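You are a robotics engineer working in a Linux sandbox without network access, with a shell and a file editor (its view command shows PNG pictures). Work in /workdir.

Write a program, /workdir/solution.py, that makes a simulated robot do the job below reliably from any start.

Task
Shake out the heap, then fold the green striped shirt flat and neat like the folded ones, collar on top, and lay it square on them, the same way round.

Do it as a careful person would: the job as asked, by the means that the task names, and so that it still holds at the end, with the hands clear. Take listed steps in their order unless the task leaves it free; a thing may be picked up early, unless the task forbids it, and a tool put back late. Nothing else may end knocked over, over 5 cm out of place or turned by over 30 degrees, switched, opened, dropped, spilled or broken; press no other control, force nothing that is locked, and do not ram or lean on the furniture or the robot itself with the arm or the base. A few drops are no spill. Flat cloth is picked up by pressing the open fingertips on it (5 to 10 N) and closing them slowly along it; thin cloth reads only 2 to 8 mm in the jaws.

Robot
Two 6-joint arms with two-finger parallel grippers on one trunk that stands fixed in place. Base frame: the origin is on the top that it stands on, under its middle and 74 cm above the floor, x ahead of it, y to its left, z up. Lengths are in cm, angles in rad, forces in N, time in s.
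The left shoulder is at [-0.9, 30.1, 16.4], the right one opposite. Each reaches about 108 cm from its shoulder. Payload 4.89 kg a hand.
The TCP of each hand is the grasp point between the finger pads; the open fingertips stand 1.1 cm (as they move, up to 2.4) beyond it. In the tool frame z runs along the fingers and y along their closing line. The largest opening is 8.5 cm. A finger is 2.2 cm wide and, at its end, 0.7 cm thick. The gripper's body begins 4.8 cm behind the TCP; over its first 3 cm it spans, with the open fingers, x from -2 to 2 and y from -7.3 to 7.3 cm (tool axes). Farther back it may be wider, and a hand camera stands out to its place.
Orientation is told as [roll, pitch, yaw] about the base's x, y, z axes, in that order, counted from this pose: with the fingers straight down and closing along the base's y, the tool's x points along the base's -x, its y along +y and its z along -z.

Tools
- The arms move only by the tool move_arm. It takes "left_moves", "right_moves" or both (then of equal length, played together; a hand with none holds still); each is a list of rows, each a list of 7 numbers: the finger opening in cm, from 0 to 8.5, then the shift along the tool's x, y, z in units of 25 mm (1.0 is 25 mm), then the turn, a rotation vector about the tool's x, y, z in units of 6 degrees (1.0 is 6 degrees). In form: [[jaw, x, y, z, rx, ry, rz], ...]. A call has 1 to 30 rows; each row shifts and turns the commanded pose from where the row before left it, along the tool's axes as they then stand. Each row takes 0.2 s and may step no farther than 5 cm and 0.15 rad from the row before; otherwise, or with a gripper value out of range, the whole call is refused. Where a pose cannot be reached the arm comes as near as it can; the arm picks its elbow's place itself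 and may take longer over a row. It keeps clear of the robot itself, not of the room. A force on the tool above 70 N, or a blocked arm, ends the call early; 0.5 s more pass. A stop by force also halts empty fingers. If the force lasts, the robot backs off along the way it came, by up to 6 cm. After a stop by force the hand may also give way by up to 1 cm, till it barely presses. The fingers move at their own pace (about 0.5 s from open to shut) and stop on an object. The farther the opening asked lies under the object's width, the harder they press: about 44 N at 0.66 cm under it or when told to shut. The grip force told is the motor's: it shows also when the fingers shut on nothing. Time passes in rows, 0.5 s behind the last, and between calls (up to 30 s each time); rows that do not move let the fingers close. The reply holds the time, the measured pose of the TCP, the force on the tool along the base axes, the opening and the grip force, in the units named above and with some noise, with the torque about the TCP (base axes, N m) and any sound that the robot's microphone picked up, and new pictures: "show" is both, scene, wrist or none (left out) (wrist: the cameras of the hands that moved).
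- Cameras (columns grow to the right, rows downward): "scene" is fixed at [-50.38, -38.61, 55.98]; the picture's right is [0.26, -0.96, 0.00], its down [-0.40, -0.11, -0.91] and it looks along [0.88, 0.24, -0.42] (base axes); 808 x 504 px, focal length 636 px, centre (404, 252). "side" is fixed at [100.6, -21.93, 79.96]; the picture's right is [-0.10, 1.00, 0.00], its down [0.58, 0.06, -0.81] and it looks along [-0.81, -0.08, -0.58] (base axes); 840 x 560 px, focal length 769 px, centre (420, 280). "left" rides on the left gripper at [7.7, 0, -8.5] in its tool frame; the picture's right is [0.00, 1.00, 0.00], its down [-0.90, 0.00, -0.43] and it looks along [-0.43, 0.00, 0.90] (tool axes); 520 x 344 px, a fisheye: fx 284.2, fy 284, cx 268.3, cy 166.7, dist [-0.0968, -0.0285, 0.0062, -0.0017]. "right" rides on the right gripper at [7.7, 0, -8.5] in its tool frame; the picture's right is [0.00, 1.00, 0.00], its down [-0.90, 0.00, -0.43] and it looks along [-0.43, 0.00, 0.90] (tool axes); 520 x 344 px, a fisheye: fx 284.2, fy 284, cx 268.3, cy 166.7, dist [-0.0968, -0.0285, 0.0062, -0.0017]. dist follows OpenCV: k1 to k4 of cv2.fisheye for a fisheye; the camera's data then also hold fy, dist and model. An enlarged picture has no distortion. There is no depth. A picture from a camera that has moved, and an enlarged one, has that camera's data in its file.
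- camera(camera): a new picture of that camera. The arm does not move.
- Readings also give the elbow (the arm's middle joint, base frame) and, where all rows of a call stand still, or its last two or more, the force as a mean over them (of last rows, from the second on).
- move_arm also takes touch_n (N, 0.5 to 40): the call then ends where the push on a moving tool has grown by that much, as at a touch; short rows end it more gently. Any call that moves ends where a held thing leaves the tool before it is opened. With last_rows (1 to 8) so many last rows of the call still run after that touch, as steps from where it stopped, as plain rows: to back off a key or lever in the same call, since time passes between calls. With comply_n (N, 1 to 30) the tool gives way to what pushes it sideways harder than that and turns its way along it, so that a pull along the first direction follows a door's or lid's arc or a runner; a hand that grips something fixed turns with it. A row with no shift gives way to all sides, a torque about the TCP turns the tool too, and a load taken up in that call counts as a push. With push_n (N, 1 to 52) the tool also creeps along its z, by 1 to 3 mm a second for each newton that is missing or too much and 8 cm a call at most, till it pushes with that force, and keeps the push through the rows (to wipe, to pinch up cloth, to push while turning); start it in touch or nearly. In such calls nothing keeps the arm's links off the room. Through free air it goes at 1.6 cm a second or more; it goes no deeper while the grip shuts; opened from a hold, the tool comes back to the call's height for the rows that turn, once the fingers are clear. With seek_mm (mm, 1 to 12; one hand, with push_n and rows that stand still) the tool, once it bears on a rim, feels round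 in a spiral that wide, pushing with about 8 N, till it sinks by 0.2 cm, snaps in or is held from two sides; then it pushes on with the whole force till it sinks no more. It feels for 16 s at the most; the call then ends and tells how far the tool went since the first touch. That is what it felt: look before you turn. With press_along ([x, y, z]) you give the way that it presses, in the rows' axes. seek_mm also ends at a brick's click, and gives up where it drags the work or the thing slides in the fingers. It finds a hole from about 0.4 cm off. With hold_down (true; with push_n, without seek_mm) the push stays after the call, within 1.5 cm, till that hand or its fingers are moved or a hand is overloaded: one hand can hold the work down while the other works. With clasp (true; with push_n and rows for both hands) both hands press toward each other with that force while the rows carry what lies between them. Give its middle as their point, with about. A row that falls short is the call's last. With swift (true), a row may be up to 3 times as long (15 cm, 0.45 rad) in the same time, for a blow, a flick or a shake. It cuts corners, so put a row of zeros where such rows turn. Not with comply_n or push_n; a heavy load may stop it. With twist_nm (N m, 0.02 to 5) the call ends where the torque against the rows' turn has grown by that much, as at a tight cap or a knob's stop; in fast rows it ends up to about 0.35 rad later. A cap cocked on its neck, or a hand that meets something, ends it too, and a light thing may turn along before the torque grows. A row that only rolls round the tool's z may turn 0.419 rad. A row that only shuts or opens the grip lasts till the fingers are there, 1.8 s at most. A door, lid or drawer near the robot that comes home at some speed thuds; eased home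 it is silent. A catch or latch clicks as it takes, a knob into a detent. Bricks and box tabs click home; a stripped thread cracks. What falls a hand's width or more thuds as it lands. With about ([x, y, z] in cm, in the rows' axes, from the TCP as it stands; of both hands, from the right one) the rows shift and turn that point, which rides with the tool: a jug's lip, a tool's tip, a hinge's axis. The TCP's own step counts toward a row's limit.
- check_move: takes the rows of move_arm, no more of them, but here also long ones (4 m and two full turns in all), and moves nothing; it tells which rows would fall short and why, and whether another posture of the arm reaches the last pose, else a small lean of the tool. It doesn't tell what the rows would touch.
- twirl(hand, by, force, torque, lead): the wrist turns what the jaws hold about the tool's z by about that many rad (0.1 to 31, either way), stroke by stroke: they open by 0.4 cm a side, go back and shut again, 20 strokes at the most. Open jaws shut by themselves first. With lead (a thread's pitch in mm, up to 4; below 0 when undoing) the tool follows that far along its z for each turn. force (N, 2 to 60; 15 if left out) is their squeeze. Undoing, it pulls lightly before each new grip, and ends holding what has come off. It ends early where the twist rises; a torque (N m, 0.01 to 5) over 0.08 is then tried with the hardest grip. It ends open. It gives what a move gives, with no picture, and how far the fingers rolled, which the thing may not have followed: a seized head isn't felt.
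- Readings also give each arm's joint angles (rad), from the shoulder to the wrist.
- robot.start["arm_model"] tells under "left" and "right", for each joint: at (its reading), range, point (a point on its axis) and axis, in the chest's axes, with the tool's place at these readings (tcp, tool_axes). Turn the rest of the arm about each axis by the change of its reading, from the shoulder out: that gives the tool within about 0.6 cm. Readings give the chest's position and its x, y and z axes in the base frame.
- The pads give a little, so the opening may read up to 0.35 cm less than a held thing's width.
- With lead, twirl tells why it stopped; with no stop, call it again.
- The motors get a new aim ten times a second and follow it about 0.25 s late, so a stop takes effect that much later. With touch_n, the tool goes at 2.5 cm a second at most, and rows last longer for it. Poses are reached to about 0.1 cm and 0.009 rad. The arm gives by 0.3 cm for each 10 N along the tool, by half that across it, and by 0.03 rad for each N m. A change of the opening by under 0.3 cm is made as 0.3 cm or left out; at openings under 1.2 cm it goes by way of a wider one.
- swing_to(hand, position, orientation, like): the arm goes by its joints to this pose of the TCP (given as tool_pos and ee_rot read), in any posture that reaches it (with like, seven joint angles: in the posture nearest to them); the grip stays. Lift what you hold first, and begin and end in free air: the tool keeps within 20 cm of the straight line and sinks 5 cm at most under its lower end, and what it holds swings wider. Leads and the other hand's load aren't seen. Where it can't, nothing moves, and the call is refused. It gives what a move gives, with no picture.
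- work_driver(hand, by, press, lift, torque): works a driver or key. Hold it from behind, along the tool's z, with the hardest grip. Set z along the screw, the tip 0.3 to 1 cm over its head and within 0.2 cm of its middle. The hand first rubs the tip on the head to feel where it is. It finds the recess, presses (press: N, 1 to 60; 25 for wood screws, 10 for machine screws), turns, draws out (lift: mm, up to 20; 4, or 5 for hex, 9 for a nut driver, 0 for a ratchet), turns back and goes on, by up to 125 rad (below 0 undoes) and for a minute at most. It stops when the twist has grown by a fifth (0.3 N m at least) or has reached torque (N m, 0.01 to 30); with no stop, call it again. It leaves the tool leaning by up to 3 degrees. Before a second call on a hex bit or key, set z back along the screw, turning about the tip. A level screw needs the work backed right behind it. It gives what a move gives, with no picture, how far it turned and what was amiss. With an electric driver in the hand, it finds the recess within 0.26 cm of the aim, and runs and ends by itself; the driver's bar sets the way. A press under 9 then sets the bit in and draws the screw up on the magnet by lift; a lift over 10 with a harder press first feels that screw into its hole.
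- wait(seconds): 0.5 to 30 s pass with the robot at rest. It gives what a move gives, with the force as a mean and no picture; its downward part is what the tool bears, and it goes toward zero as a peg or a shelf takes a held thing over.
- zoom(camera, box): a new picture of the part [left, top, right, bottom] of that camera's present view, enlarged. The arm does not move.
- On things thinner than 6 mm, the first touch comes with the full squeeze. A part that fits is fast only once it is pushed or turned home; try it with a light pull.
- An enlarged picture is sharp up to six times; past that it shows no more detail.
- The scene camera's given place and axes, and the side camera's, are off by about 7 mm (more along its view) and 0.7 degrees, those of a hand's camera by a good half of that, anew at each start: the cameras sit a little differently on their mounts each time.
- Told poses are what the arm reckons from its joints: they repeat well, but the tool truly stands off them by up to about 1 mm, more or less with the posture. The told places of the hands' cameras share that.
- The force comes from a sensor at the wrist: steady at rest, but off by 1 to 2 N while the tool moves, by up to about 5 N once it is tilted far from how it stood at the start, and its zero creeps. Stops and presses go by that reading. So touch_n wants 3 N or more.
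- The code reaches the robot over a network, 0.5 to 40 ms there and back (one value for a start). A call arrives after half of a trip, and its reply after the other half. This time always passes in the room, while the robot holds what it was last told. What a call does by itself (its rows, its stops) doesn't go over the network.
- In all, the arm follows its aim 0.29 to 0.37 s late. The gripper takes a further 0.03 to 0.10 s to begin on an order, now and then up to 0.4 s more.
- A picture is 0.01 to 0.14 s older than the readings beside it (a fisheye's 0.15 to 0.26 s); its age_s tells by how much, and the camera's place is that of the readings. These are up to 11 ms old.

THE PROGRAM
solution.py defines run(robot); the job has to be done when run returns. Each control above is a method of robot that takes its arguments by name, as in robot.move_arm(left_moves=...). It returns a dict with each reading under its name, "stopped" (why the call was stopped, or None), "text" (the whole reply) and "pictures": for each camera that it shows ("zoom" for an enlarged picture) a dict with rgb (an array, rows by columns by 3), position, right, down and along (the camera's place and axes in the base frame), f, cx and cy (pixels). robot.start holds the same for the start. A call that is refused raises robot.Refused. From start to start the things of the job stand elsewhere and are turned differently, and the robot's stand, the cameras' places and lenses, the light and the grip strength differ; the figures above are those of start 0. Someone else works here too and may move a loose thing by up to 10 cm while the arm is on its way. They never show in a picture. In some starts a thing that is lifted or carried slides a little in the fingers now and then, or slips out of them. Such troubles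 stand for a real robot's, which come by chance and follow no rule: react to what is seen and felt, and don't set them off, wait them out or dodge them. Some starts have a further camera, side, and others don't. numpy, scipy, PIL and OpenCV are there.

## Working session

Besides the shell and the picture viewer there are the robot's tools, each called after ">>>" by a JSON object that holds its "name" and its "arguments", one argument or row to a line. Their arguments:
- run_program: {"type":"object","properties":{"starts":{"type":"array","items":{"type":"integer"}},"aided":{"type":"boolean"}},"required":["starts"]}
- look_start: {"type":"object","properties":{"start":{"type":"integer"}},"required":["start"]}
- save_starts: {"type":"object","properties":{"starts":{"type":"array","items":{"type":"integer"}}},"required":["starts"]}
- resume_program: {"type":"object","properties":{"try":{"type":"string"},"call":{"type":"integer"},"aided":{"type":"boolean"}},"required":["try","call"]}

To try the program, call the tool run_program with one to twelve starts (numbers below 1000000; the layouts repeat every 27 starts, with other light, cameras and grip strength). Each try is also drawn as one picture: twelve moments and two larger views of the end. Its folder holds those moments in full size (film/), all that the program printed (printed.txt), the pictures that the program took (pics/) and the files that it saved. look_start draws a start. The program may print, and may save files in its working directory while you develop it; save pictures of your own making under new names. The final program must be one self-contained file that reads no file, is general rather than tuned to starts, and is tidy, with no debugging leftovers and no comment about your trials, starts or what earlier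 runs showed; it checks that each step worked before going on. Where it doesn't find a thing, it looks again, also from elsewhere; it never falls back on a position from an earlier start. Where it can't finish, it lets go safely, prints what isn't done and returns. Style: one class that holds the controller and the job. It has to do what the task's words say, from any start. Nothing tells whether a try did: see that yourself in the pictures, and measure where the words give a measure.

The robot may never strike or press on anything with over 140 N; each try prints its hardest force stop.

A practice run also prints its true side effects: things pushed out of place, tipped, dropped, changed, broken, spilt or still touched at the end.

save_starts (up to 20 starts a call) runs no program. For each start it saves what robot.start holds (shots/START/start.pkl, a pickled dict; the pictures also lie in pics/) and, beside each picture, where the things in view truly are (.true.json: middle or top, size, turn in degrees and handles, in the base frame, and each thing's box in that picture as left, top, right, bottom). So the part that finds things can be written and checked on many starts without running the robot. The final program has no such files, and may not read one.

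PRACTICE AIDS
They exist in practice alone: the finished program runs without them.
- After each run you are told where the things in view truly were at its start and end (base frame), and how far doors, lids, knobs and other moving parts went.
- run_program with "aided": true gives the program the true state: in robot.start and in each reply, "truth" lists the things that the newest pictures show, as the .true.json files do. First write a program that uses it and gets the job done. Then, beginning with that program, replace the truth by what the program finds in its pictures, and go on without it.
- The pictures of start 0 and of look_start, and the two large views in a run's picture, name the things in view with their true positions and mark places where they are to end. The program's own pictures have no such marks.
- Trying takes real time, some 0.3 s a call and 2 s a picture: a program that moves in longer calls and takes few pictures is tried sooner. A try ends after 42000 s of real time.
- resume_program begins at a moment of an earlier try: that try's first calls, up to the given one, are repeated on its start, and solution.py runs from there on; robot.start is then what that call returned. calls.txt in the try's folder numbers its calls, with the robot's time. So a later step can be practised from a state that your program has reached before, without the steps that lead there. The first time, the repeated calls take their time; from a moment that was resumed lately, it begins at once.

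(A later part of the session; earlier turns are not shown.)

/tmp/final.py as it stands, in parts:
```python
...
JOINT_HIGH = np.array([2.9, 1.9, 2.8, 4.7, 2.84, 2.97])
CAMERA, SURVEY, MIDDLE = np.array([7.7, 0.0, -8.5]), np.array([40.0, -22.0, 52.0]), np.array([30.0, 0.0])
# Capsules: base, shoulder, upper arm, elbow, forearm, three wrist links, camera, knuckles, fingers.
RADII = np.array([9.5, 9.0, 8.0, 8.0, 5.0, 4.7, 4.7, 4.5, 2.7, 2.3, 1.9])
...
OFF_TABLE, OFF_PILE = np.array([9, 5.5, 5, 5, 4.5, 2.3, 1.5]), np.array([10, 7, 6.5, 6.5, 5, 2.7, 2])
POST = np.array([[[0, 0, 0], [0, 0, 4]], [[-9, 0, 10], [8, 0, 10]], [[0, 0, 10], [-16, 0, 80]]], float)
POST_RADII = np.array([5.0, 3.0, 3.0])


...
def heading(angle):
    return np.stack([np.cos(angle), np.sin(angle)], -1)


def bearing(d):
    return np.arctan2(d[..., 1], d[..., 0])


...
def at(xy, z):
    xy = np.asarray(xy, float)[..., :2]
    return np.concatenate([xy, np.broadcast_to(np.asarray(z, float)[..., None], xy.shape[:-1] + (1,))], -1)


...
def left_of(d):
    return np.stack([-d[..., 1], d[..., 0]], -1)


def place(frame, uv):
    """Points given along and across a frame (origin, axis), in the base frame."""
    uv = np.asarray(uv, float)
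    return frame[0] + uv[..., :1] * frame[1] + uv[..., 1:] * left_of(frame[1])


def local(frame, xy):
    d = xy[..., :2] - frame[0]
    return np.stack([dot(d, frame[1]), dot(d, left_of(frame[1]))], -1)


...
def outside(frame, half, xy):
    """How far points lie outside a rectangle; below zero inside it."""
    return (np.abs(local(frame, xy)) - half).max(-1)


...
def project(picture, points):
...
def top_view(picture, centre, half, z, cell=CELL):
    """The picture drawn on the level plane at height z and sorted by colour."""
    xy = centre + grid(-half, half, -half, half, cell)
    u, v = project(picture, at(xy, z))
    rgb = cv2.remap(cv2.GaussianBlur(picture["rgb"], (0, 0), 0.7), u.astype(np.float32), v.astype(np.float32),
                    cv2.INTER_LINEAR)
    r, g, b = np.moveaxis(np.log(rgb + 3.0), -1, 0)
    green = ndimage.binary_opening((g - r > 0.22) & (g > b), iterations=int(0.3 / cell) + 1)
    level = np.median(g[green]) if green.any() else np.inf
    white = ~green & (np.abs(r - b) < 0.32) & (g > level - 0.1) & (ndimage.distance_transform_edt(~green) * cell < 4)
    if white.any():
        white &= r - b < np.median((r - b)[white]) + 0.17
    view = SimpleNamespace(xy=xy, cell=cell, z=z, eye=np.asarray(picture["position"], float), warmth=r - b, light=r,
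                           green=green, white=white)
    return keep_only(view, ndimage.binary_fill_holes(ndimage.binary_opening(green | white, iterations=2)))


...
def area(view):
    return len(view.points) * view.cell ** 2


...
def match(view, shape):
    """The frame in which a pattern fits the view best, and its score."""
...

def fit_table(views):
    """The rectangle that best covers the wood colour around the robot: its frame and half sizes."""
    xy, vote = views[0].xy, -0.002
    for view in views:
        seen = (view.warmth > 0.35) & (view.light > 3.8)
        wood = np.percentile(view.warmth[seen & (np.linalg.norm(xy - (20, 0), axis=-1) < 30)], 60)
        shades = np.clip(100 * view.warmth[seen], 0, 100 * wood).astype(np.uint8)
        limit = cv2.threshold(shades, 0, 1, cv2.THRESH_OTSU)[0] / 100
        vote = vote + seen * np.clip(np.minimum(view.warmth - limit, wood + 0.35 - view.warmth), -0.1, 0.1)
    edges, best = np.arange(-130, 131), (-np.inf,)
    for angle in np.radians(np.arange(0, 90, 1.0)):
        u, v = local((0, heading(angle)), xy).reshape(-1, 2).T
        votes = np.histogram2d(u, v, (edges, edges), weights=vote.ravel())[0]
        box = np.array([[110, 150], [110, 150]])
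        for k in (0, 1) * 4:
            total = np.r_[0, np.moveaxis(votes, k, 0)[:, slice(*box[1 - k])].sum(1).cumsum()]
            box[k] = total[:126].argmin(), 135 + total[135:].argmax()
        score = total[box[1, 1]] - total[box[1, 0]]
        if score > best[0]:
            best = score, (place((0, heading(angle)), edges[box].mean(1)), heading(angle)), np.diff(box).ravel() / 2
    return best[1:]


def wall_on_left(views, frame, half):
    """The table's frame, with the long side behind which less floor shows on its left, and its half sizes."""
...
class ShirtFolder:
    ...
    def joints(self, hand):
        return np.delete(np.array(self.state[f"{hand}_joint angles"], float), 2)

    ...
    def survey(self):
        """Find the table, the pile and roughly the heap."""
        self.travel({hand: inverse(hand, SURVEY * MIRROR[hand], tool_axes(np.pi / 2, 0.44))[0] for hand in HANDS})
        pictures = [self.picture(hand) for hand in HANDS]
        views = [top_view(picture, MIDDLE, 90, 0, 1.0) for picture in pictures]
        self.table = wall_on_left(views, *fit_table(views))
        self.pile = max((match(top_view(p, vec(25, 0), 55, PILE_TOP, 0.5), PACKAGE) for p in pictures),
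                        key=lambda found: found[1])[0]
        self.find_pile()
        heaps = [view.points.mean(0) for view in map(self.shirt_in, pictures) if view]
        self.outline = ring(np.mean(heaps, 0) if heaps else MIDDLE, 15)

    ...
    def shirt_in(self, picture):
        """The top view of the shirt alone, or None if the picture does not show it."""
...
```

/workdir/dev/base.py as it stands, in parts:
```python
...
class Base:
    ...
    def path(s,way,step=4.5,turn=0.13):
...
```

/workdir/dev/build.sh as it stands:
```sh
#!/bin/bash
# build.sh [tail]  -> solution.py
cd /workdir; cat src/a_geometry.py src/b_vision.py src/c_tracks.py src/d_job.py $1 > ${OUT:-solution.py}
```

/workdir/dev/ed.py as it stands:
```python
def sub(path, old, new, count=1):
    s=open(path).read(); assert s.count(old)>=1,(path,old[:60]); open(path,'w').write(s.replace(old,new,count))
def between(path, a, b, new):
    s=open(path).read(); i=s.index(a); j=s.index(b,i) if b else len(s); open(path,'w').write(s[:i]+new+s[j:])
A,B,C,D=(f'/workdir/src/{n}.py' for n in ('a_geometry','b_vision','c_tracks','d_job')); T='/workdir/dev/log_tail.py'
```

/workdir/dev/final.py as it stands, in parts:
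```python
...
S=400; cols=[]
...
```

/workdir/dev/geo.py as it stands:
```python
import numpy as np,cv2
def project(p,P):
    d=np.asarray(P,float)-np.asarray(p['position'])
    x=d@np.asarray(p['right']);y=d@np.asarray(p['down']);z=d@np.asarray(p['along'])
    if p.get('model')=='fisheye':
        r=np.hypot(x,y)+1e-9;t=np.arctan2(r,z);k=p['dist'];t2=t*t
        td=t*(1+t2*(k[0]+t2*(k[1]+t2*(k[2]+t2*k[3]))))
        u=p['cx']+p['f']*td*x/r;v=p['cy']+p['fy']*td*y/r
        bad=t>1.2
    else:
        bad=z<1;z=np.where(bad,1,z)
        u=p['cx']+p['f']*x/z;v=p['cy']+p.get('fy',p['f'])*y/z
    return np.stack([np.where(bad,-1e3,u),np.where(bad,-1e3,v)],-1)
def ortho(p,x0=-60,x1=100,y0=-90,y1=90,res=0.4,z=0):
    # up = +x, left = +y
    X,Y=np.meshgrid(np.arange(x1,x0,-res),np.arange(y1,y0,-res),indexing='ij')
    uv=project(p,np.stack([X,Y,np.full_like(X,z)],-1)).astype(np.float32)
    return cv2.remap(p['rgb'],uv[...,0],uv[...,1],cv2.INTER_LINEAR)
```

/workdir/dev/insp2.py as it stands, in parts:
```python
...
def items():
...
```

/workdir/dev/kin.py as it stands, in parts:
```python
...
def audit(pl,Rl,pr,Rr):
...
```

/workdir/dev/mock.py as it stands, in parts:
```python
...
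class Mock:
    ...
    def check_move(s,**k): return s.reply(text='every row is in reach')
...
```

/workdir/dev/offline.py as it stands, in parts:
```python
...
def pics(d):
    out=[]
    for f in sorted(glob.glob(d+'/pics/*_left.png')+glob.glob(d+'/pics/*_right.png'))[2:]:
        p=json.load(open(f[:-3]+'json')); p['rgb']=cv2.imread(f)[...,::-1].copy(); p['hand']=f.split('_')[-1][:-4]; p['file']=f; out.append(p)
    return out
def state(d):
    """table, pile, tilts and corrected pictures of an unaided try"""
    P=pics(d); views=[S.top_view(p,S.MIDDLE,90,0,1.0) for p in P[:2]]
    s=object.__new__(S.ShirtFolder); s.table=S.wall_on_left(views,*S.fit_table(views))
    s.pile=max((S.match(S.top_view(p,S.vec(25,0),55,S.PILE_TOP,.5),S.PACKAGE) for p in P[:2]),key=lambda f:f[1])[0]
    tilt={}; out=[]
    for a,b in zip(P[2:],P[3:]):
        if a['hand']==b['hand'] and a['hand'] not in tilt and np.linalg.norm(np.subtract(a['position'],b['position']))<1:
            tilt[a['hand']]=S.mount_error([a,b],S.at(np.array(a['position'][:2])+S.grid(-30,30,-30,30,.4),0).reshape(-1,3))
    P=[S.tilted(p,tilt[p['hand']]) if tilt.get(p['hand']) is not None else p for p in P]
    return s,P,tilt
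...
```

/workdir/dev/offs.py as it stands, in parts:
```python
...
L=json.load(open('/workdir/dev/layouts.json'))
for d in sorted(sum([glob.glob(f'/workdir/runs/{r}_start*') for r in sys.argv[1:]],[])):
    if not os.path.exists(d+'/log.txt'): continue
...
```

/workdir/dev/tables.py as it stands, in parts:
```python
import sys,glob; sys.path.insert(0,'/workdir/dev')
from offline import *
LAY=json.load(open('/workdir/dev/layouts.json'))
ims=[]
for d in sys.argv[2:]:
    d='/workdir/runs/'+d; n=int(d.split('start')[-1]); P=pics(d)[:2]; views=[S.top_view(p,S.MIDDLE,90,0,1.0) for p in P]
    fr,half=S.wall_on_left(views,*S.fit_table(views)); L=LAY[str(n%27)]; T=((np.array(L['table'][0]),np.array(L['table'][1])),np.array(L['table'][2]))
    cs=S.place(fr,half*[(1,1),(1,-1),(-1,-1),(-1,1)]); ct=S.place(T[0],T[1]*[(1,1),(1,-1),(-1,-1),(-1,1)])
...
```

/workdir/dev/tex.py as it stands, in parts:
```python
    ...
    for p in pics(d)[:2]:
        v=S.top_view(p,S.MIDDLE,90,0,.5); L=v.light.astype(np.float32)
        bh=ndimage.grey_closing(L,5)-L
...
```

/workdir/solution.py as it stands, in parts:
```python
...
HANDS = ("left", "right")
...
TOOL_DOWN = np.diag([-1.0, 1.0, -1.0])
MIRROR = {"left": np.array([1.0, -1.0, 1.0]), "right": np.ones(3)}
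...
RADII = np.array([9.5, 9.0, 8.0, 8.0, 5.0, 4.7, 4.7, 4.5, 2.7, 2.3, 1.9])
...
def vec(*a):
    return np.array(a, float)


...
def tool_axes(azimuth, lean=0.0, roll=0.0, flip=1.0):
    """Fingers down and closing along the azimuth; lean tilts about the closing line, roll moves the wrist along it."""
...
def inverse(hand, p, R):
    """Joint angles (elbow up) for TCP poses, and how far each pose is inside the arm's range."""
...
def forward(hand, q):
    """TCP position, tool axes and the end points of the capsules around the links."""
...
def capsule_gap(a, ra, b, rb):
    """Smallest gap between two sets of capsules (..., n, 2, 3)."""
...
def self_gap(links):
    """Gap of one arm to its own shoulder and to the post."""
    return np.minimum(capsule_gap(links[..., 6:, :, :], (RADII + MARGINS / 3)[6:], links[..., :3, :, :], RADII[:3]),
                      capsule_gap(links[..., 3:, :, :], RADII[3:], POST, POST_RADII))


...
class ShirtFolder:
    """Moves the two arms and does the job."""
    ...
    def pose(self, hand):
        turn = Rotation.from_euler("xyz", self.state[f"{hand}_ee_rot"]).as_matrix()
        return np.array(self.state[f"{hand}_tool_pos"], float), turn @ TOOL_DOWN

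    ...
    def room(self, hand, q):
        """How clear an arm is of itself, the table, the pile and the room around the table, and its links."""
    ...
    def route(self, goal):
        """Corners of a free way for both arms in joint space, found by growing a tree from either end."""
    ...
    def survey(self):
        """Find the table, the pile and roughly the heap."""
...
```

View /tmp/t.jpg

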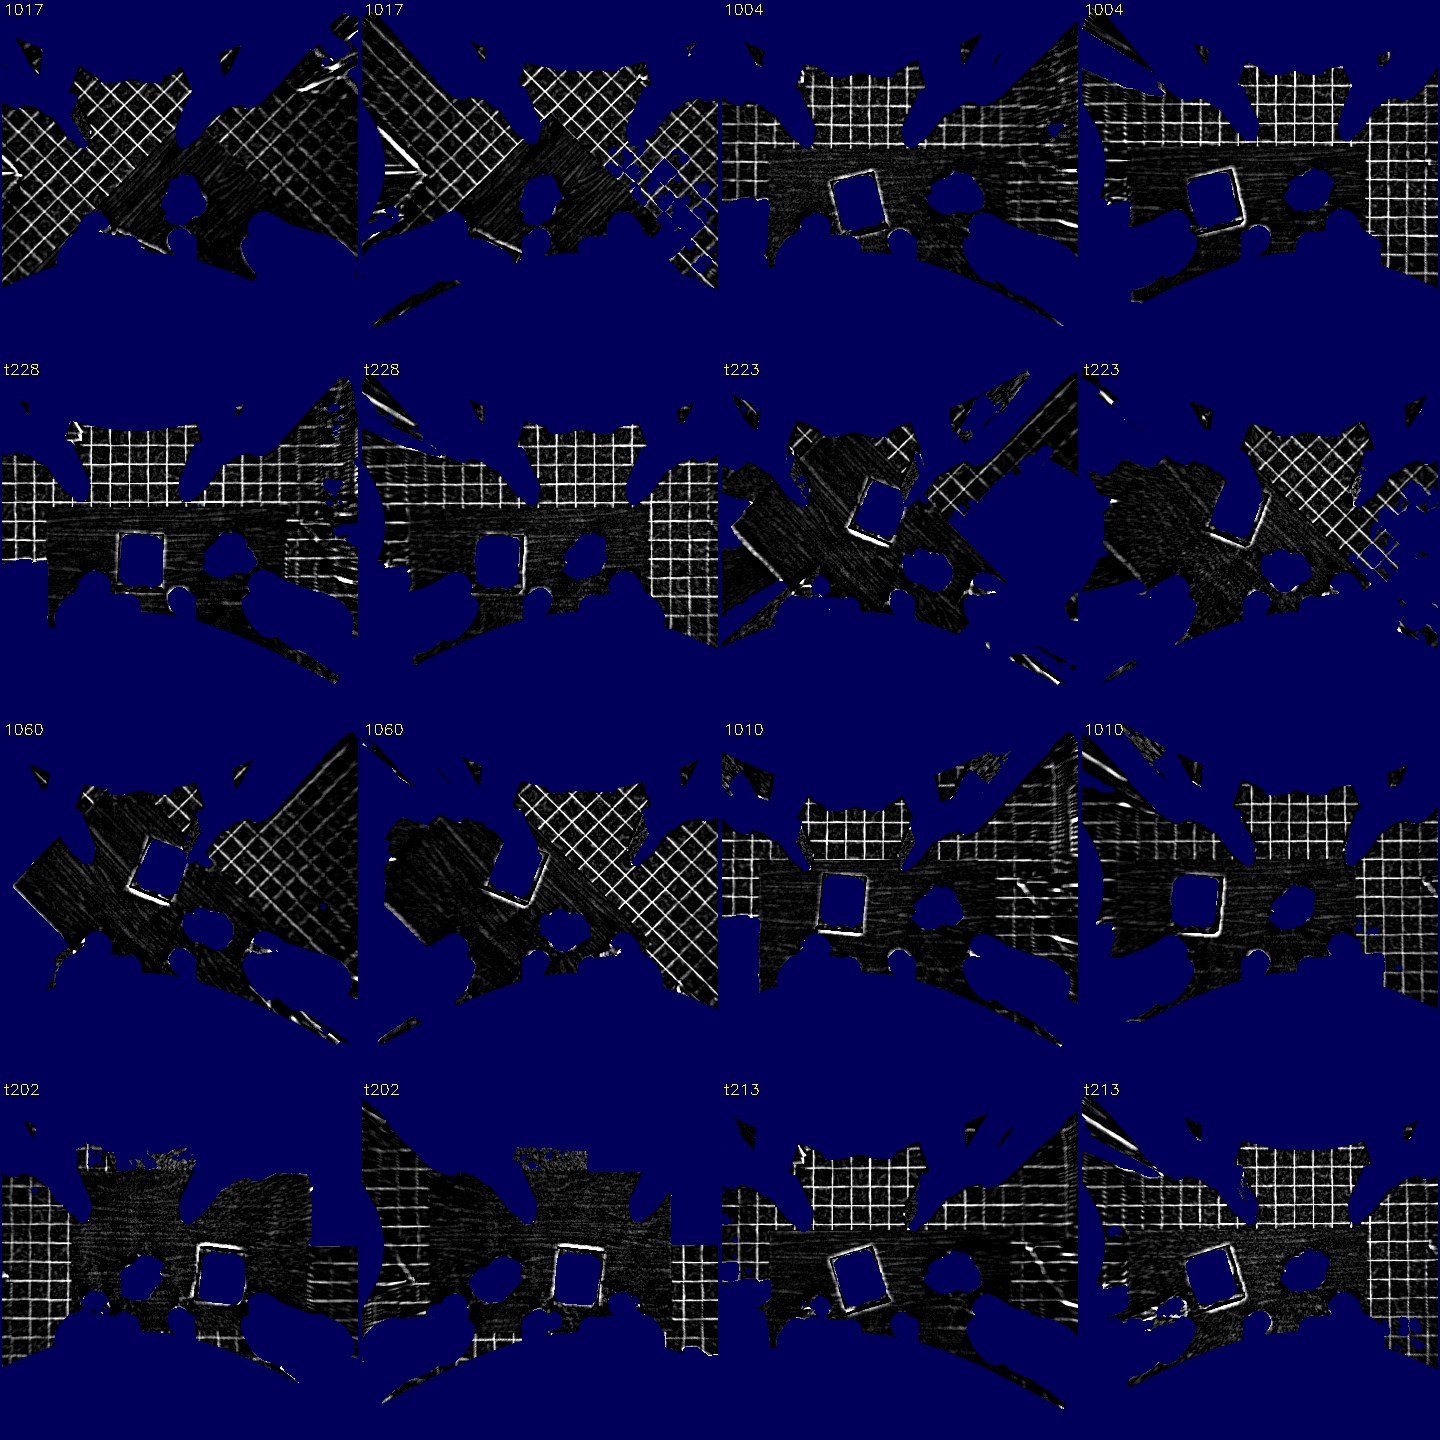

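```bash
cd /workdir; python - <<'E'
exec(open('dev/ed.py').read())
between(B,'def fit_table(',None,'''def tiled(view):
    """Where the view shows the floor, which differs from the table by its net of dark joints."""
    def grown(mask, reach):
        return ndimage.distance_transform_edt(~mask) * view.cell < reach

    lines = ndimage.grey_closing(view.light, 5) - view.light > 0.06
    lines &= ~grown((view.warmth < 0.15) | (view.light < 3.3), 1.5) & ~grown(view.green, 7)
    labels = ndimage.label(lines, np.ones((3, 3)))[0]
    return ~grown(~grown(lines & (np.bincount(labels.ravel())[labels] > 25), 7), 7)


def fit_table(views):
    """The rectangle that best covers the wood around the robot: its frame, with the wall on its left, and half sizes."""
    xy, floor = views[0].xy, np.any([tiled(view) for view in views], 0)
    vote, pale = -0.002 - 0.3 * floor, 0
    for view in views:
        seen = (view.light > 3.5) & ~floor
        wood = np.median(view.warmth[seen & (view.warmth > 0.35) & (np.linalg.norm(xy - (20, 0), axis=-1) < 30)])
        vote += (seen & (view.warmth > 0.35)) * np.clip(0.35 - np.abs(view.warmth - wood), -0.1, 0.1)
        pale += seen & (view.warmth < 0.4 * wood)
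    edges, best = np.arange(-130, 131), (-np.inf,)
    for angle in np.radians(np.arange(0, 90, 1.0)):
        u, v = local((0, heading(angle)), xy).reshape(-1, 2).T
        cells = np.ravel_multi_index((np.floor([u, v]) - edges[0]).astype(int), (260, 260), mode="clip")
        votes = np.bincount(cells, vote.ravel(), 260 ** 2).reshape(260, 260)
        box = np.array([[110, 150], [110, 150]])
        for k in (0, 1) * 4:
            total = np.r_[0, np.moveaxis(votes, k, 0)[:, slice(*box[1 - k])].sum(1).cumsum()]
            box[k] = total[:126].argmin(), 135 + total[135:].argmax()
        score = total[box[1, 1]] - total[box[1, 0]]
        if score > best[0]:
            best = score, place((0, heading(angle)), edges[box].mean(1)), heading(angle), np.diff(box).ravel() / 2
    _, centre, axis, half = best
    axis, half = axis if half[0] > half[1] else left_of(axis), np.sort(half)[::-1]
    u, v = np.moveaxis(local((centre, axis), xy), -1, 0)
    beyond = np.sign(v) * ((np.abs(u) < half[0]) & (np.abs(np.abs(v) - half[1] - 12) < 9))
    global MARGIN; MARGIN = ((2 * floor - pale) * beyond).sum() / 4
    return (centre, -axis if ((2 * floor - pale) * beyond).sum() > 0 else axis), half
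''')
sub(D,'''        views = [top_view(picture, MIDDLE, 90, 0, 1.0) for picture in pictures]
        self.table = wall_on_left(views, *fit_table(views))
''','''        self.table = fit_table([top_view(picture, MIDDLE, 90, 0, 0.5) for picture in pictures])
''')
sub('dev/offline.py',"views=[S.top_view(p,S.MIDDLE,90,0,1.0) for p in P[:2]]","views=[S.top_view(p,S.MIDDLE,90,0,.5) for p in P[:2]]")
sub('dev/offline.py',"S.wall_on_left(views,*S.fit_table(views))","S.fit_table(views)")
sub('dev/tables.py',"90,0,1.0)","90,0,.5)"); sub('dev/tables.py',"S.wall_on_left(views,*S.fit_table(views))","S.fit_table(views)")
E
OUT=/tmp/final.py bash dev/build.sh
cat > dev/tabtest.py <<'E'
import sys,glob,os; sys.path.insert(0,'/workdir/dev')
from offline import *
import multiprocessing as mp
LAY=json.load(open('/workdir/dev/layouts.json'))
AUG=int(sys.argv[1])
def aug(p,rng):
    im=p['rgb'].astype(np.float32); c=rng.uniform(-.1,.1); im*=np.exp(rng.uniform(-.35,.25)+np.array([c,rng.uniform(-.04,.04),-c]))
    im=cv2.GaussianBlur(im,(0,0),rng.uniform(.1,.9))+rng.normal(0,rng.uniform(0,3.5),im.shape); return {**p,'rgb':np.clip(im,0,255).astype(np.uint8)}
def one(d):
    n=int(d.split('start')[-1]); P=pics(d)[:2]; rng=np.random.default_rng(n+1000*AUG)
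    if AUG: P=[aug(p,rng) for p in P]
    fr,half=S.fit_table([S.top_view(p,S.MIDDLE,90,0,.5) for p in P]); w=S.left_of(fr[1])
    return n,np.degrees(S.bearing(w)),[fr[0]@a+h for a,h in ((w,half[1]),(-w,half[1]),(fr[1],half[0]),(-fr[1],half[0]))],w@LAY[str(n%27)]['wall'],abs(getattr(S,'MARGIN',0))
D=sorted(sum([glob.glob(f'/workdir/runs/{r}_start*') for r in ('026','038','041','042','043','044')+tuple(sys.argv[2:])],[]),key=lambda d:int(d.split('start')[-1])%27)
R=mp.Pool(2).map(one,D)
if not AUG:
    ref={l:np.median([[r[1] if abs(r[1])<170 else r[1]%360,*r[2]] for r in R if r[0]%27==l],0).tolist() for l in range(27)}; json.dump(ref,open('/workdir/dev/tabref.json','w'))
    for l in range(27): print(l,' | '.join(f"{r[1]:.0f} {np.round(r[2]).astype(int)} m{r[4]:.0f}" for r in R if r[0]%27==l).replace('  ',' '))
else:
    ref=json.load(open('/workdir/dev/tabref.json'))
    for r in R:
        e=np.array([r[1],*r[2]])-ref[str(r[0]%27)]; e[0]=(e[0]+180)%360-180
        if abs(e[0])>2.5 or e[1:].max()>3 or e[1:].min()<-6 or r[4]<300: print(r[0],r[0]%27,e.round(),round(r[4]))
E
OMP_NUM_THREADS=1 python dev/tabtest.py 0
```

```text
0 135 [37 41 80 19] m4384 | 135 [38 42 82 22] m4933 | 135 [38 40 80 23] m4968 | 134 [39 41 87 92] m6175
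1 -135 [39 41 52 70] m4630 | -135 [39 41 51 69] m4764
2 -2 [73 5 65 51] m690 | -1 [74 6 65 53] m1490
3 -135 [34 46 48 74] m4626 | -135 [34 45 45 74] m4830
4 -135 [34 45 47 74] m4840 | -135 [34 46 20 74] m3638
5 -180 [33 46 66 54] m3945 | -180 [32 47 66 54] m3981 | -179 [30 46 65 54] m3879
6 -180 [28 52 73 49] m4066 | -180 [27 51 71 48] m3880 | 179 [27 51 71 48] m3953
7 134 [35 45 86 32] m4776 | 135 [31 46 86 33] m5377 | 135 [31 46 87 20] m4851 | 134 [34 45 86 19] m4442
8 -136 [34 46 22 73] m3648 | -135 [33 46 45 73] m4644
9 -134 [40 39 55 68] m4184 | -134 [41 39 52 70] m4257
10 -146 [21 45 25 84] m2940 | -135 [35 46 25 84] m4508
11 -180 [28 51 70 48] m3849 | -180 [27 51 71 49] m3141 | -180 [30 50 71 48] m3062 | -180 [27 51 71 49] m3778
12 -180 [33 46 66 54] m4163 | -180 [32 47 66 54] m4183 | -180 [32 46 66 54] m4142 | -180 [31 47 65 54] m4150
13 0 [75 7 65 55] m1539 | 8 [77 5 67 48] m1109
14 -135 [34 46 20 74] m3699 | -136 [32 46 20 73] m2860
15 -135 [40 41 28 90] m4377 | -135 [41 41 32 90] m4961
16 -135 [40 41 21 84] m4584 | -135 [39 40 19 84] m3523
17 0 [74 8 66 54] m1629 | 1 [74 7 66 53] m2121
18 -136 [38 41 93 49] m4687 | -135 [38 41 79 49] m4667
19 179 [32 46 65 54] m3550 | 179 [35 46 68 53] m4358 | -180 [30 47 66 54] m4184
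20 135 [18 49 40 38] m3252 | 135 [16 49 41 38] m3324
21 -180 [32 47 66 54] m4185 | -180 [32 46 65 53] m3842
22 -135 [35 45 45 74] m4432 | -135 [34 45 21 73] m3634
23 -180 [28 52 71 49] m3052 | -180 [27 51 71 47] m3354 | -180 [27 51 72 48] m3254
24 -179 [32 45 65 54] m4216 | -179 [32 46 64 55] m4282
25 -136 [34 46 21 75] m3605 | -135 [34 46 46 74] m4582
26 -180 [28 51 71 48] m3318 | -180 [27 52 70 49] m3907
```

```bash
cd /workdir; cat > /tmp/r.py <<'E'
import sys,glob,json,pickle; sys.path.insert(0,'/workdir/dev')
exec(open('/workdir/runs/043_start1017/solution.py').read())
from kin import audit
d='/workdir/runs/043_start1017'; P={}
for f in ('002_left','003_right'):
    p=json.load(open(f'{d}/pics/{f}.json')); p['rgb']=cv2.imread(f'{d}/pics/{f}.png')[...,::-1].copy(); P[f[4:]]=p
class Rb:
    class Refused(Exception): pass
    start=pickle.load(open('/workdir/shots/18/start.pkl','rb'))
class F(ShirtFolder):
    n=0
    def picture(s,h): return P[h]
    def travel(s,goal,jaws=None):
        s.n+=1
        if s.n==2:
            print('pile',s.pile,'table',s.table)
            c=s.route(goal); print(np.round(c,2))
            for h in HANDS:
                p,R,L=forward(h,goal[h]); print(h,p.round(1),R[:,2].round(2),'room',s.room(h,goal[h])[0],'range',inverse(h,p,R)[1], 'self',self_gap(L))
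            g=audit(*forward('left',goal['left'][None])[:2],*forward('right',goal['right'][None])[:2]); print(sorted((round(float(v.min()),1),str(k)) for k,v in g.items())[:5])
            sys.exit()
        for h in goal:
            p,R,_=forward(h,goal[h]); s.state[h+'_tool_pos']=p; s.state[h+'_ee_rot']=Rotation.from_matrix(R@TOOL_DOWN).as_euler('xyz'); s.state[h+'_joint angles']=np.insert(goal[h],2,0)
F(Rb()).survey()
E
python /tmp/r.py
cat > /tmp/tail.py <<'E'


def run(robot):
    s = ShirtFolder(robot)
    for hand in HANDS:
        print(hand, np.round(s.pose(hand)[0], 1), s.joints(hand))
    print(robot.start["text"][:900])
E
cat runs/043_start1017/solution.py | sed '/^def run(robot):/,$d' > /tmp/base.py; cat /tmp/base.py /tmp/tail.py > solution.py
```

```text
pile (array([-10.27738743,  23.88707945]), array([-0.35077901, -0.93645827])) table ((array([19.28844076, 37.47273746]), array([0.52991926, 0.8480481 ])), array([88. , 49.5]))
[[[ 0.14  0.08  0.97  0.62  1.51  0.13]
  [ 0.14  0.08  0.97  0.62  1.51  0.13]]

 [[ 1.67 -0.15  1.04  0.64  1.71 -0.96]
  [ 0.15  0.1   0.94  0.59  1.52  0.14]]

 [[ 2.38 -0.47  1.58  1.18  1.82 -2.89]
  [ 0.14  0.08  0.97  0.62  1.51  0.13]]]
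left [-19.2  28.4  48.8] [ 0.12 -0.22 -0.97] room 1.2336977459277043 range 2.354239312517463 self 21.9152400970459
right [ 40. -22.  52.] [-0.43  0.   -0.9 ] room 1.7092896263691797 range 19.17300131601852 self 20.113594818115235
[(8.1, "('left', 'joint')"), (9.0, "('left', 'reach')"), (9.0, "('right', 'reach')"), (20.1, "('right', 'cam', 'up')"), (21.6, "('right', 'el', 'mast')")]
```

>>> {"name": "resume_program", "arguments": {
  "try": "043_start1017",
  "call": 5
}}

```text
start 1017: the program ran to its end; ended at 9 s after 0 calls; force stops 0; side effects: none; picture: runs/045_start1017/film.png
truly, at the start (base frame, cm): green striped shirt middle [20.8, -1.2, 3.2], its own corners (two of the hem, then the upper outer ends) [[27.6, 3.0, 0.1], [21.6, -1.2, 0.1], [11.7, 5.1, 0.1], [29.4, -5.3, 0.1]], the middle of its top edge [12.4, -3.3, 0.5], 21% lying open
truly, at the end (base frame, cm): green striped shirt middle [20.8, -1.2, 3.2], its own corners (two of the hem, then the upper outer ends) [[27.6, 3.0, 0.1], [21.6, -1.2, 0.1], [11.7, 5.1, 0.1], [29.4, -5.3, 0.1]], the middle of its top edge [12.4, -3.3, 0.5], 21% lying open
left [-2.4 12.1 56.8] [ 1.492 -0.113  1.025  0.632  1.681 -0.838]
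right [ 40.1 -22.   52.2] [0.15  0.093 0.953 0.609 1.517 0.131]
time_s: 8.8
left_tool_pos: [-2.43, 12.13, 56.76]
left_ee_rot: [-0.14, 0.265, -2.363]
left_contact_force: [-0.6, -1.4, 0.4]
left_wrist_torque: [0.18, -0.11, -0.03]
left_width: 8.51
left_grasp_force: 0.1
left_joint angles: [1.492, -0.113, 0.0, 1.025, 0.632, 1.681, -0.838]
left_elbow: [4.9, 46.8, 58.59]
left hand out of reach, approached as far as the arm can: row 1 (row 1: the arm would meet the robot's body; short by 4.0 cm and 0.07 rad)
right_tool_pos: [40.1, -21.97, 52.22]
right_ee_rot: [-0.007, 0.44, 0.005]
right_contact_force: [0.6, -0.2, 0.7]
right_wrist_torque: [0.01, 0.02, -0.03]
right_width: 8.51
right_grasp_force: 0.1
right_joint angles: [0.15, 0.093, 0.0, 0.953, 0.609, 1.517, 0.131]
right_elbow: [9.81, -40.71, 58.7]
left joints allow a turn about the tool's z of: [2.094, -3.84]
right joints allow a turn about the tool's z of: [2.793, -3.142]
chest position: [0.01, -0.01, 16.41]
```

```bash
cd /workdir; bash dev/build.sh; python - <<'E'
import glob,json,sys,numpy as np,cv2; sys.path.insert(0,'dev')
from offline import S
out=[]
for f in glob.glob('runs/04[1-4]_start*/pics/000_s*.json'):
    p=json.load(open(f)); u,v=S.project(p,np.array([[-16,0,80.],[-16,0,100.]])); im=None
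    if 60<u[0]<740 and v[0]>40: out.append((v[0],f,u[0]))
out.sort(reverse=True); print(out[:6])
ims=[]
for v,f,u in out[:3]:
    p=json.load(open(f)); im=cv2.imread(f[:-4]+'png')
    for z in (40,60,80):
        a,b=S.project(p,np.array([-16*(z-10)/70,0,z])); cv2.circle(im,(int(a),int(b)),3,(0,0,255),-1)
    ims.append(cv2.resize(im,(640,420)))
if ims: cv2.imwrite('/tmp/t.jpg',np.hstack(ims))
E
```

```text
[]
```

```bash
cd /workdir; cat > /tmp/tail.py <<'E'


def run(robot):
    import pickle, re
    s = ShirtFolder(robot)
    s.travel({h: inverse(h, vec(25, -25, 60) * MIRROR[h], tool_axes(np.pi / 2, 0.2))[0] for h in HANDS})
    rng, out = np.random.default_rng(1), []
    while len(out) < 150:
        hand = HANDS[len(out) % 2]
        z = rng.uniform(25, 85); p = vec(-16 * (z - 10) / 70, 0, z - rng.choice([0, 20])) + rng.normal(0, 5, 3)
        R = tool_axes(rng.uniform(-np.pi, np.pi), rng.normal(0, .3), rng.normal(0, .3))
        q, gap = inverse(hand, p, R)
        if gap < 1 or abs(q[5] - s.joints(hand)[5]) > 2: continue
        Q = np.linspace(s.joints(hand), q, 61)[np.r_[4:20:4, 20:44:2, 44:58]]
        P, RR, L = forward(hand, Q)
        if inverse(hand, P, RR)[1].min() < 0.5 or capsule_gap(L[:, 6:], RADII[6:], L[:, :3], RADII[:3]).min() < 2: continue
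        rows = s.rows(hand, list(zip(P, RR)), 8.5, 50)
        out.append((hand, Q, robot.check_move(**{hand + "_moves": rows})["text"]))
    pickle.dump(out, open("probes.pkl", "wb")); print(out[0][2][:600])
    s.travel({"right": inverse("right", vec(25, -15, 72), tool_axes(np.pi / 2, 1.45))[0]}); s.picture("right")
E
cat /tmp/base.py /tmp/tail.py > solution.py
```

```text
(no output)
```

>>> {"name": "resume_program", "arguments": {
  "try": "043_start1017",
  "call": 3
}}

```text
start 1017: the program ran to its end; ended at 11 s after 153 calls; force stops 0; side effects: none; picture: runs/046_start1017/film.png
truly, at the start (base frame, cm): green striped shirt middle [20.8, -1.2, 3.2], its own corners (two of the hem, then the upper outer ends) [[27.6, 3.0, 0.1], [21.6, -1.2, 0.1], [11.7, 5.1, 0.1], [29.4, -5.3, 0.1]], the middle of its top edge [12.4, -3.3, 0.5], 21% lying open
truly, at the end (base frame, cm): green striped shirt middle [20.8, -1.2, 3.2], its own corners (two of the hem, then the upper outer ends) [[27.6, 3.0, 0.1], [21.6, -1.2, 0.1], [11.7, 5.1, 0.1], [29.4, -5.3, 0.1]], the middle of its top edge [12.4, -3.3, 0.5], 21% lying open
every row is in reach
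```

```bash
cd /workdir; bash dev/build.sh; ls runs/046_start1017/pics; cat > /tmp/p.py <<'E'
import pickle,re,sys; sys.path.insert(0,'/workdir/dev')
from offline import *
O=pickle.load(open('/workdir/runs/046_start1017/probes.pkl','rb'))
print(sum('every row' in o[2] for o in O)); print([o[2][:330] for o in O if 'every row' not in o[2]][:2])
R=[]
for h,Q,t in O:
    L=S.forward(h,Q)[2]; m=re.search(r'row[s]? (\d+)',t); k=len(Q) if 'every row' in t else int(m.group(1))-1
    g=np.array([[S.capsule_gap(L[i,j:j+1],S.RADII[j:j+1],S.POST,S.POST_RADII) for j in range(2,11)] for i in range(len(Q))])
    if k<len(Q): R.append((round(float(g[k].min()),1),round(float(g[:max(k,1)].min()),1),int(g[k].argmin())+2,L[k,6,1].round().astype(int).tolist(),L[k,10,1].round().astype(int).tolist(),'body' in t))
for r in sorted(R,reverse=True)[:28]: print(r)
print(len(R),np.percentile([r[0] for r in R],[10,50,90]))
E
python /tmp/p.py; cp $(ls runs/046_start1017/pics/*right.png | tail -1) /tmp/m.png
```

```text
003_right.json
003_right.png
158_right.json
158_right.png
38
["right hand would fall short: row 21, 22, 23, 24, 25, 26, 27, 28, 29, 30 (row 21: the arm would meet the robot's body; short by 1.1 cm and 0.017 rad; no clear posture reaches the last pose from here)", "left hand would fall short: row 28, 29, 30 (row 28: the arm would meet the robot's body; short by 0.4 cm and 0.017 rad; no clear posture reaches the last pose from here)"]
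(12.7, 14.3, 10, [22, -14, 61], [10, -6, 40], False)
(6.6, 6.7, 8, [-5, 22, 69], [1, 10, 47], False)
(5.3, 7.5, 7, [-6, 0, 89], [4, 4, 66], True)
(4.0, 4.5, 10, [2, -22, 59], [-3, -8, 39], False)
(3.9, 4.8, 9, [-5, 3, 84], [3, 0, 61], True)
(2.5, 4.8, 8, [-6, -5, 90], [0, -4, 66], True)
(2.5, 3.0, 9, [-6, 8, 90], [-3, 1, 66], True)
(2.4, 3.1, 8, [-2, 14, 93], [-3, -2, 74], True)
(1.6, 2.5, 8, [-5, -3, 88], [-3, -13, 65], True)
(1.3, 2.2, 9, [-5, 0, 82], [0, 3, 57], True)
(1.0, 1.7, 8, [-6, 5, 86], [0, 0, 61], True)
(0.9, 3.2, 9, [-5, 4, 81], [-1, -1, 57], True)
(0.7, 1.5, 9, [6, -11, 50], [2, 1, 28], True)
(0.7, 1.5, 8, [-6, 2, 88], [-2, 4, 64], True)
(0.4, 1.1, 9, [-5, 7, 88], [-10, 7, 63], True)
(0.3, 1.2, 9, [6, 3, 65], [-1, -1, 41], True)
(0.3, 1.1, 10, [7, 10, 70], [-5, -3, 52], True)
(0.0, 1.1, 9, [6, -7, 69], [-3, 0, 47], True)
(-0.2, 0.9, 9, [-6, -1, 90], [-5, 6, 65], True)
(-0.2, 0.4, 9, [7, 13, 42], [-3, 7, 20], True)
(-0.4, 0.4, 10, [5, -2, 80], [-7, -2, 58], True)
(-0.6, 0.2, 9, [8, 4, 45], [3, -1, 21], True)
(-0.7, 0.4, 9, [8, -7, 33], [2, -8, 8], True)
(-0.7, 0.4, 6, [-3, -16, 51], [-2, -13, 26], False)
(-0.8, 0.1, 9, [4, 6, 77], [-5, -2, 54], True)
(-0.8, 0.0, 9, [11, 8, 39], [2, -4, 18], True)
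(-0.8, 0.0, 9, [1, 0, 63], [-2, 3, 38], True)
(-0.8, -0.0, 9, [-4, 6, 81], [-5, -1, 57], True)
112 [-3.59 -2.45  0.88]
```

View /tmp/m.png

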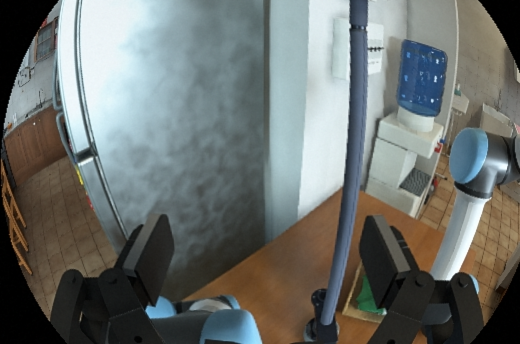

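```bash
cd /workdir; cat > /tmp/p.py <<'E'
import pickle,re,sys,itertools; sys.path.insert(0,'/workdir/dev')
from offline import *
O=pickle.load(open('/workdir/runs/046_start1017/probes.pkl','rb'))
ok=[];bad=[]
for h,Q,t in O:
    L=S.forward(h,Q)[2]; m=re.search(r'row[s]? (\d+)',t); k=len(Q) if 'every row' in t else int(m.group(1))-1
    ok+=list(L[:k]); 
    if k<len(Q) and "robot's body" in t: bad.append(L[k])
    elif k<len(Q): print('other:',t[t.find('('):][:90],Q[k].round(2))
bad.append(S.forward('left',np.array([1.492,-.113,1.025,.632,1.681,-.838])+np.array([.05,-.01,0,0,0,-.03]))[2])
ok=np.array(ok);bad=np.array(bad)
g=lambda L,P,R:S.capsule_gap(L[:,3:],S.RADII[3:],P,R)
gb=g(bad,S.POST,S.POST_RADII); hi=bad[gb>0]; print(len(hi),gb[gb>0].round(1))
res=[]
for x,z,r in itertools.product(np.arange(-22,-5,2.),np.arange(76,110,3.),np.arange(3,16,1.)):
    P=np.array([[[x,0,z],[x,0,z+.1]]]); gh=np.minimum(g(hi,P,np.array([r])),gb[gb>0]); go=g(ok[ok[:,6,1,2]>70],P,np.array([r]))
    res.append((np.clip(gh,0,9).sum()+np.clip(-go-1,0,9).sum()*.5,x,z,r,gh.max().round(1),go.min().round(1)))
for r in sorted(res)[:6]: print(np.round(r,1))
E
python /tmp/p.py
```

```text
other: (row 17: the arm would meet the other arm; short by 2.5 cm and 0.105 rad; another posture  [ 1.07  0.24  1.1   0.79  1.33 -1.2 ]
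other: (row 27: the arm would meet the other arm; short by 1.3 cm and 0.035 rad; no clear posture [ 1.49  0.2   1.54  1.64  1.63 -0.82]
other: (row 24: the arm would meet the other arm; short by 1.2 cm and 0.017 rad; no clear posture [1.54 0.53 0.5  0.53 1.85 1.14]
other: (row 28: the arm would meet the other arm; short by 1.3 cm and 0.035 rad; no clear posture [ 1.43  0.41  0.9   0.68  1.47 -0.63]
16 [1.  0.3 2.5 0.7 1.3 2.5 0.  0.3 5.3 0.7 0.9 2.4 0.4 1.6 3.9 2.4]
[  2.5 -18.   88.   10.    0.7  -1.8]
[  2.6 -16.   88.    8.    0.7  -1.7]
[  2.7 -12.   85.    4.    0.7  -1. ]
[  3.1 -22.   91.   14.    0.7  -1.8]
[  3.4 -14.   85.    6.    0.7  -1.9]
[  3.5 -20.   91.   13.    0.7  -2.8]
```

```bash
cd /workdir; python - <<'E'
exec(open('dev/ed.py').read())
sub(A,'''CAMERA, SURVEY, MIDDLE = np.array([7.7, 0.0, -8.5]), np.array([40.0, -22.0, 52.0]), np.array([30.0, 0.0])
''','''CAMERA, MIDDLE = np.array([7.7, 0.0, -8.5]), np.array([30.0, 0.0])
# The right hand's place and lean for a view of the table ahead of the robot and behind it.
SURVEYS = (((40, -22, 52), 0.44), ((32, -22, 58), 0.88))
''')
sub(A,'''POST = np.array([[[0, 0, 0], [0, 0, 4]], [[-9, 0, 10], [8, 0, 10]], [[0, 0, 10], [-16, 0, 80]]], float)
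POST_RADII = np.array([5.0, 3.0, 3.0])
''','''# The post between the arms: foot, plate, mast and head.
POST = np.array([[[0, 0, 0], [0, 0, 4]], [[-9, 0, 10], [8, 0, 10]], [[0, 0, 10], [-16, 0, 80]],
                 [[-15, 0, 86], [-17, 0, 95]]], float)
POST_RADII = np.array([5.0, 3.0, 3.0, 9.0])
''')
sub(D,'''        self.travel({hand: inverse(hand, SURVEY * MIRROR[hand], tool_axes(np.pi / 2, 0.44))[0] for hand in HANDS})
        pictures = [self.picture(hand) for hand in HANDS]
''','''        pictures = []
        for p, lean in SURVEYS:
            self.travel({hand: inverse(hand, p * MIRROR[hand], tool_axes(np.pi / 2, lean))[0] for hand in HANDS})
            pictures += map(self.picture, HANDS)
''')
E
cat > dev/colours.py <<'E'
import sys,glob,os; sys.path.insert(0,'/workdir/dev')
from offline import *
import multiprocessing as mp
LAY=json.load(open('/workdir/dev/layouts.json'))
def one(d):
    n=int(d.split('start')[-1]); pile=tuple(map(np.array,LAY[str(n%27)]['seen_pile'])); out=[]
    for p in pics(d)[:4]:
        if np.linalg.norm(np.array(p['position'][:2])-pile[0])>35: continue
        v=S.top_view(p,pile[0],30,5); g=np.zeros_like(v.light); u,w=S.project(p,S.at(v.xy,5)); rgb=np.log(cv2.remap(cv2.GaussianBlur(p['rgb'],(0,0),.7),u.astype('f'),w.astype('f'),1)+3.)
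        uv=S.local(pile,v.xy); r,g,b=np.moveaxis(rgb,-1,0)
        W=(np.abs(uv[...,0]+4.5)<3.5)&(np.abs(uv[...,1])<6); G=(np.abs(uv[...,0]-5)<1.5)&(np.abs(uv[...,1])<6)
        if (v.green&G).sum()<.8*G.sum(): continue
        W&=r>np.percentile(r[W],65); o=S.outside(pile,S.BOARD,v.xy); T=(o>4)&(o<9)&(r-b>.45)&(r>3.8); Bd=(o>-1.5)&(o<-.8)&~v.green&(r-b>.3)
        m=lambda a,k:float(np.median(a[k])) if k.any() else np.nan
        out.append([n,m(r-b,W),np.percentile((r-b)[W],95),m(r-g,W),m(g,W),m(r-b,G),m(g-r,G),m(g-b,G),m(g,G),m(r-b,T),np.percentile((r-b)[T],3),m(r-g,T),m(r-b,Bd),m(r-g,Bd)])
    return out
D=sum([glob.glob(f'/workdir/runs/{r}_start*') for r in ('026','038','041','042','043','044')],[])
R=np.array(sum(mp.Pool(2).map(one,D),[])); names='n Wrb Wrb95 Wrg Wg Grb Ggr Ggb Gg Trb Trb3 Trg Brb Brg'.split(); print(len(R))
for k,nm in enumerate(names[1:],1): print(nm,np.nanpercentile(R[:,k],[0,5,50,95,100]).round(2))
for nm,x in dict(T_W=R[:,9]-R[:,1],B_W=R[:,12]-R[:,1],W_G=R[:,1]-R[:,5],Wg_Gg=R[:,4]-R[:,8]).items(): print(nm,np.nanpercentile(x,[0,5,50,95,100]).round(2))
print(R[np.argsort(-R[:,1])[:5]].round(2).tolist()); print(R[np.argsort(R[:,6])[:3]].round(2).tolist())
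E
OUT=/tmp/final.py bash dev/build.sh; python dev/colours.py
```

```text
175
Wrb [-0.07 -0.    0.09  0.21  0.33]
Wrb95 [-0.05  0.01  0.1   0.23  0.38]
Wrg [-0.08 -0.03  0.02  0.07  0.15]
Wg [4.93 5.14 5.39 5.54 5.55]
Grb [-0.53 -0.44 -0.32 -0.17  0.02]
Ggr [0.59 0.69 0.78 0.85 0.89]
Ggb [0.33 0.38 0.45 0.53 0.62]
Gg [4.08 4.23 4.57 4.8  5.  ]
Trb [0.72 0.79 0.93 1.07 1.24]
Trb3 [0.46 0.47 0.54 0.72 0.81]
Trg [0.34 0.37 0.43 0.48 0.57]
Brb [0.44 0.57 0.72 0.9  1.01]
Brg [0.13 0.2  0.28 0.39 0.47]
T_W [0.58 0.7  0.84 0.94 0.98]
B_W [0.48 0.54 0.62 0.78 0.86]
W_G [0.23 0.32 0.42 0.46 0.48]
Wg_Gg [0.55 0.7  0.82 0.96 1.02]
[[208.0, 0.33, 0.38, 0.15, 5.23, 0.02, 0.59, 0.62, 4.38, 1.24, 0.52, 0.57, 0.99, 0.41], [223.0, 0.26, 0.28, 0.08, 5.41, -0.11, 0.69, 0.58, 4.6, 1.07, 0.74, 0.48, 0.83, 0.31], [223.0, 0.26, 0.28, 0.07, 5.47, -0.1, 0.67, 0.57, 4.66, 1.03, 0.52, 0.48, 0.8, 0.31], [223.0, 0.26, 0.27, 0.07, 5.41, -0.11, 0.69, 0.58, 4.61, 1.1, 0.75, 0.49, 0.96, 0.43], [223.0, 0.22, 0.24, 0.04, 5.23, -0.15, 0.72, 0.56, 4.43, 1.09, 0.71, 0.47, 0.76, 0.26]]
[[208.0, 0.33, 0.38, 0.15, 5.23, 0.02, 0.59, 0.62, 4.38, 1.24, 0.52, 0.57, 0.99, 0.41], [1026.0, 0.18, 0.2, 0.07, 5.42, -0.17, 0.65, 0.47, 4.53, 1.01, 0.61, 0.48, 0.72, 0.28], [1060.0, 0.18, 0.2, 0.07, 5.4, -0.17, 0.66, 0.48, 4.58, 1.07, 0.64, 0.5, 0.73, 0.28]]
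```

```bash
cd /workdir; python - <<'E'
exec(open('dev/ed.py').read())
sub(B,'''    level = np.median(g[green]) if green.any() else np.inf
    white = ~green & (np.abs(r - b) < 0.32) & (g > level - 0.1) & (ndimage.distance_transform_edt(~green) * cell < 4)
''','''    # The green tells how bright and how warm the light is, and so what white looks like in it.
    level, cast = np.median([g[green], (r - b)[green]], 1) if green.any() else (np.inf, 0)
    white = (np.abs(r - b - cast - 0.33) < 0.29) & (g > level - 0.1)
    white &= ~green & (ndimage.distance_transform_edt(~green) * cell < 4)
''')
E
OUT=/tmp/final.py bash dev/build.sh
cat > dev/regress.py <<'E'
import sys,glob,os; sys.path.insert(0,'/workdir/dev')
from offline import *
import multiprocessing as mp
spec=importlib.util.spec_from_file_location('O','/workdir/runs/041_start218/solution.py'); O=importlib.util.module_from_spec(spec); spec.loader.exec_module(O)
def one(d):
    s,P,_=state(d); o=object.__new__(O.ShirtFolder); o.table,o.pile=s.table,s.pile; out=[]
    for p in P[2:]:
        if np.linalg.norm(np.array(p['position'][:2])-s.pile[0])<3: a,b=(M.top_view(p,s.pile[0],20,6) for M in (O,S)); K=('PACKAGE',)
        else: a,b=o.shirt_in(p),s.shirt_in(p); K=('FLAT','HALVED','HEM')
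        if a is None or b is None: 
            if a is not b: out.append((p['file'][-30:],'none'))
            continue
        dm,dw=S.area(b)-S.area(a),((b.tone>0).sum()-(a.tone>0).sum())/16
        if max(abs(dm),abs(dw))>6: out.append((p['file'][-27:].replace('/pics',''),round(dm),round(dw),[f'{S.match(a,getattr(S,k))[1]:.2f}>{S.match(b,getattr(S,k))[1]:.2f}' for k in K]))
    return len(P)-2,out
D=sum([glob.glob(f'/workdir/runs/{r}_start*') for r in ('026','038','041','042','043','044')],[])
R=mp.Pool(2).map(one,D); print(sum(r[0] for r in R))
for r in R:
    for o in r[1][:6]: print(*o)
E
OMP_NUM_THREADS=1 timeout 560 python dev/regress.py
```

```text
417
_start223/006_left.png 7 7 ['0.89>0.90']
_start223/009_left.png 7 7 ['0.90>0.90']
_start223/043_left.png 18 22 ['0.28>0.30', '0.51>0.53', '0.88>0.88']
_start223/059_left.png 6 128 ['0.32>0.42', '0.39>0.43', '0.85>0.86']
_start223/075_left.png 29 28 ['0.28>0.30', '0.48>0.47', '0.83>0.84']
_start223/090_left.png 31 41 ['0.24>0.26', '0.46>0.47', '0.79>0.80']
```

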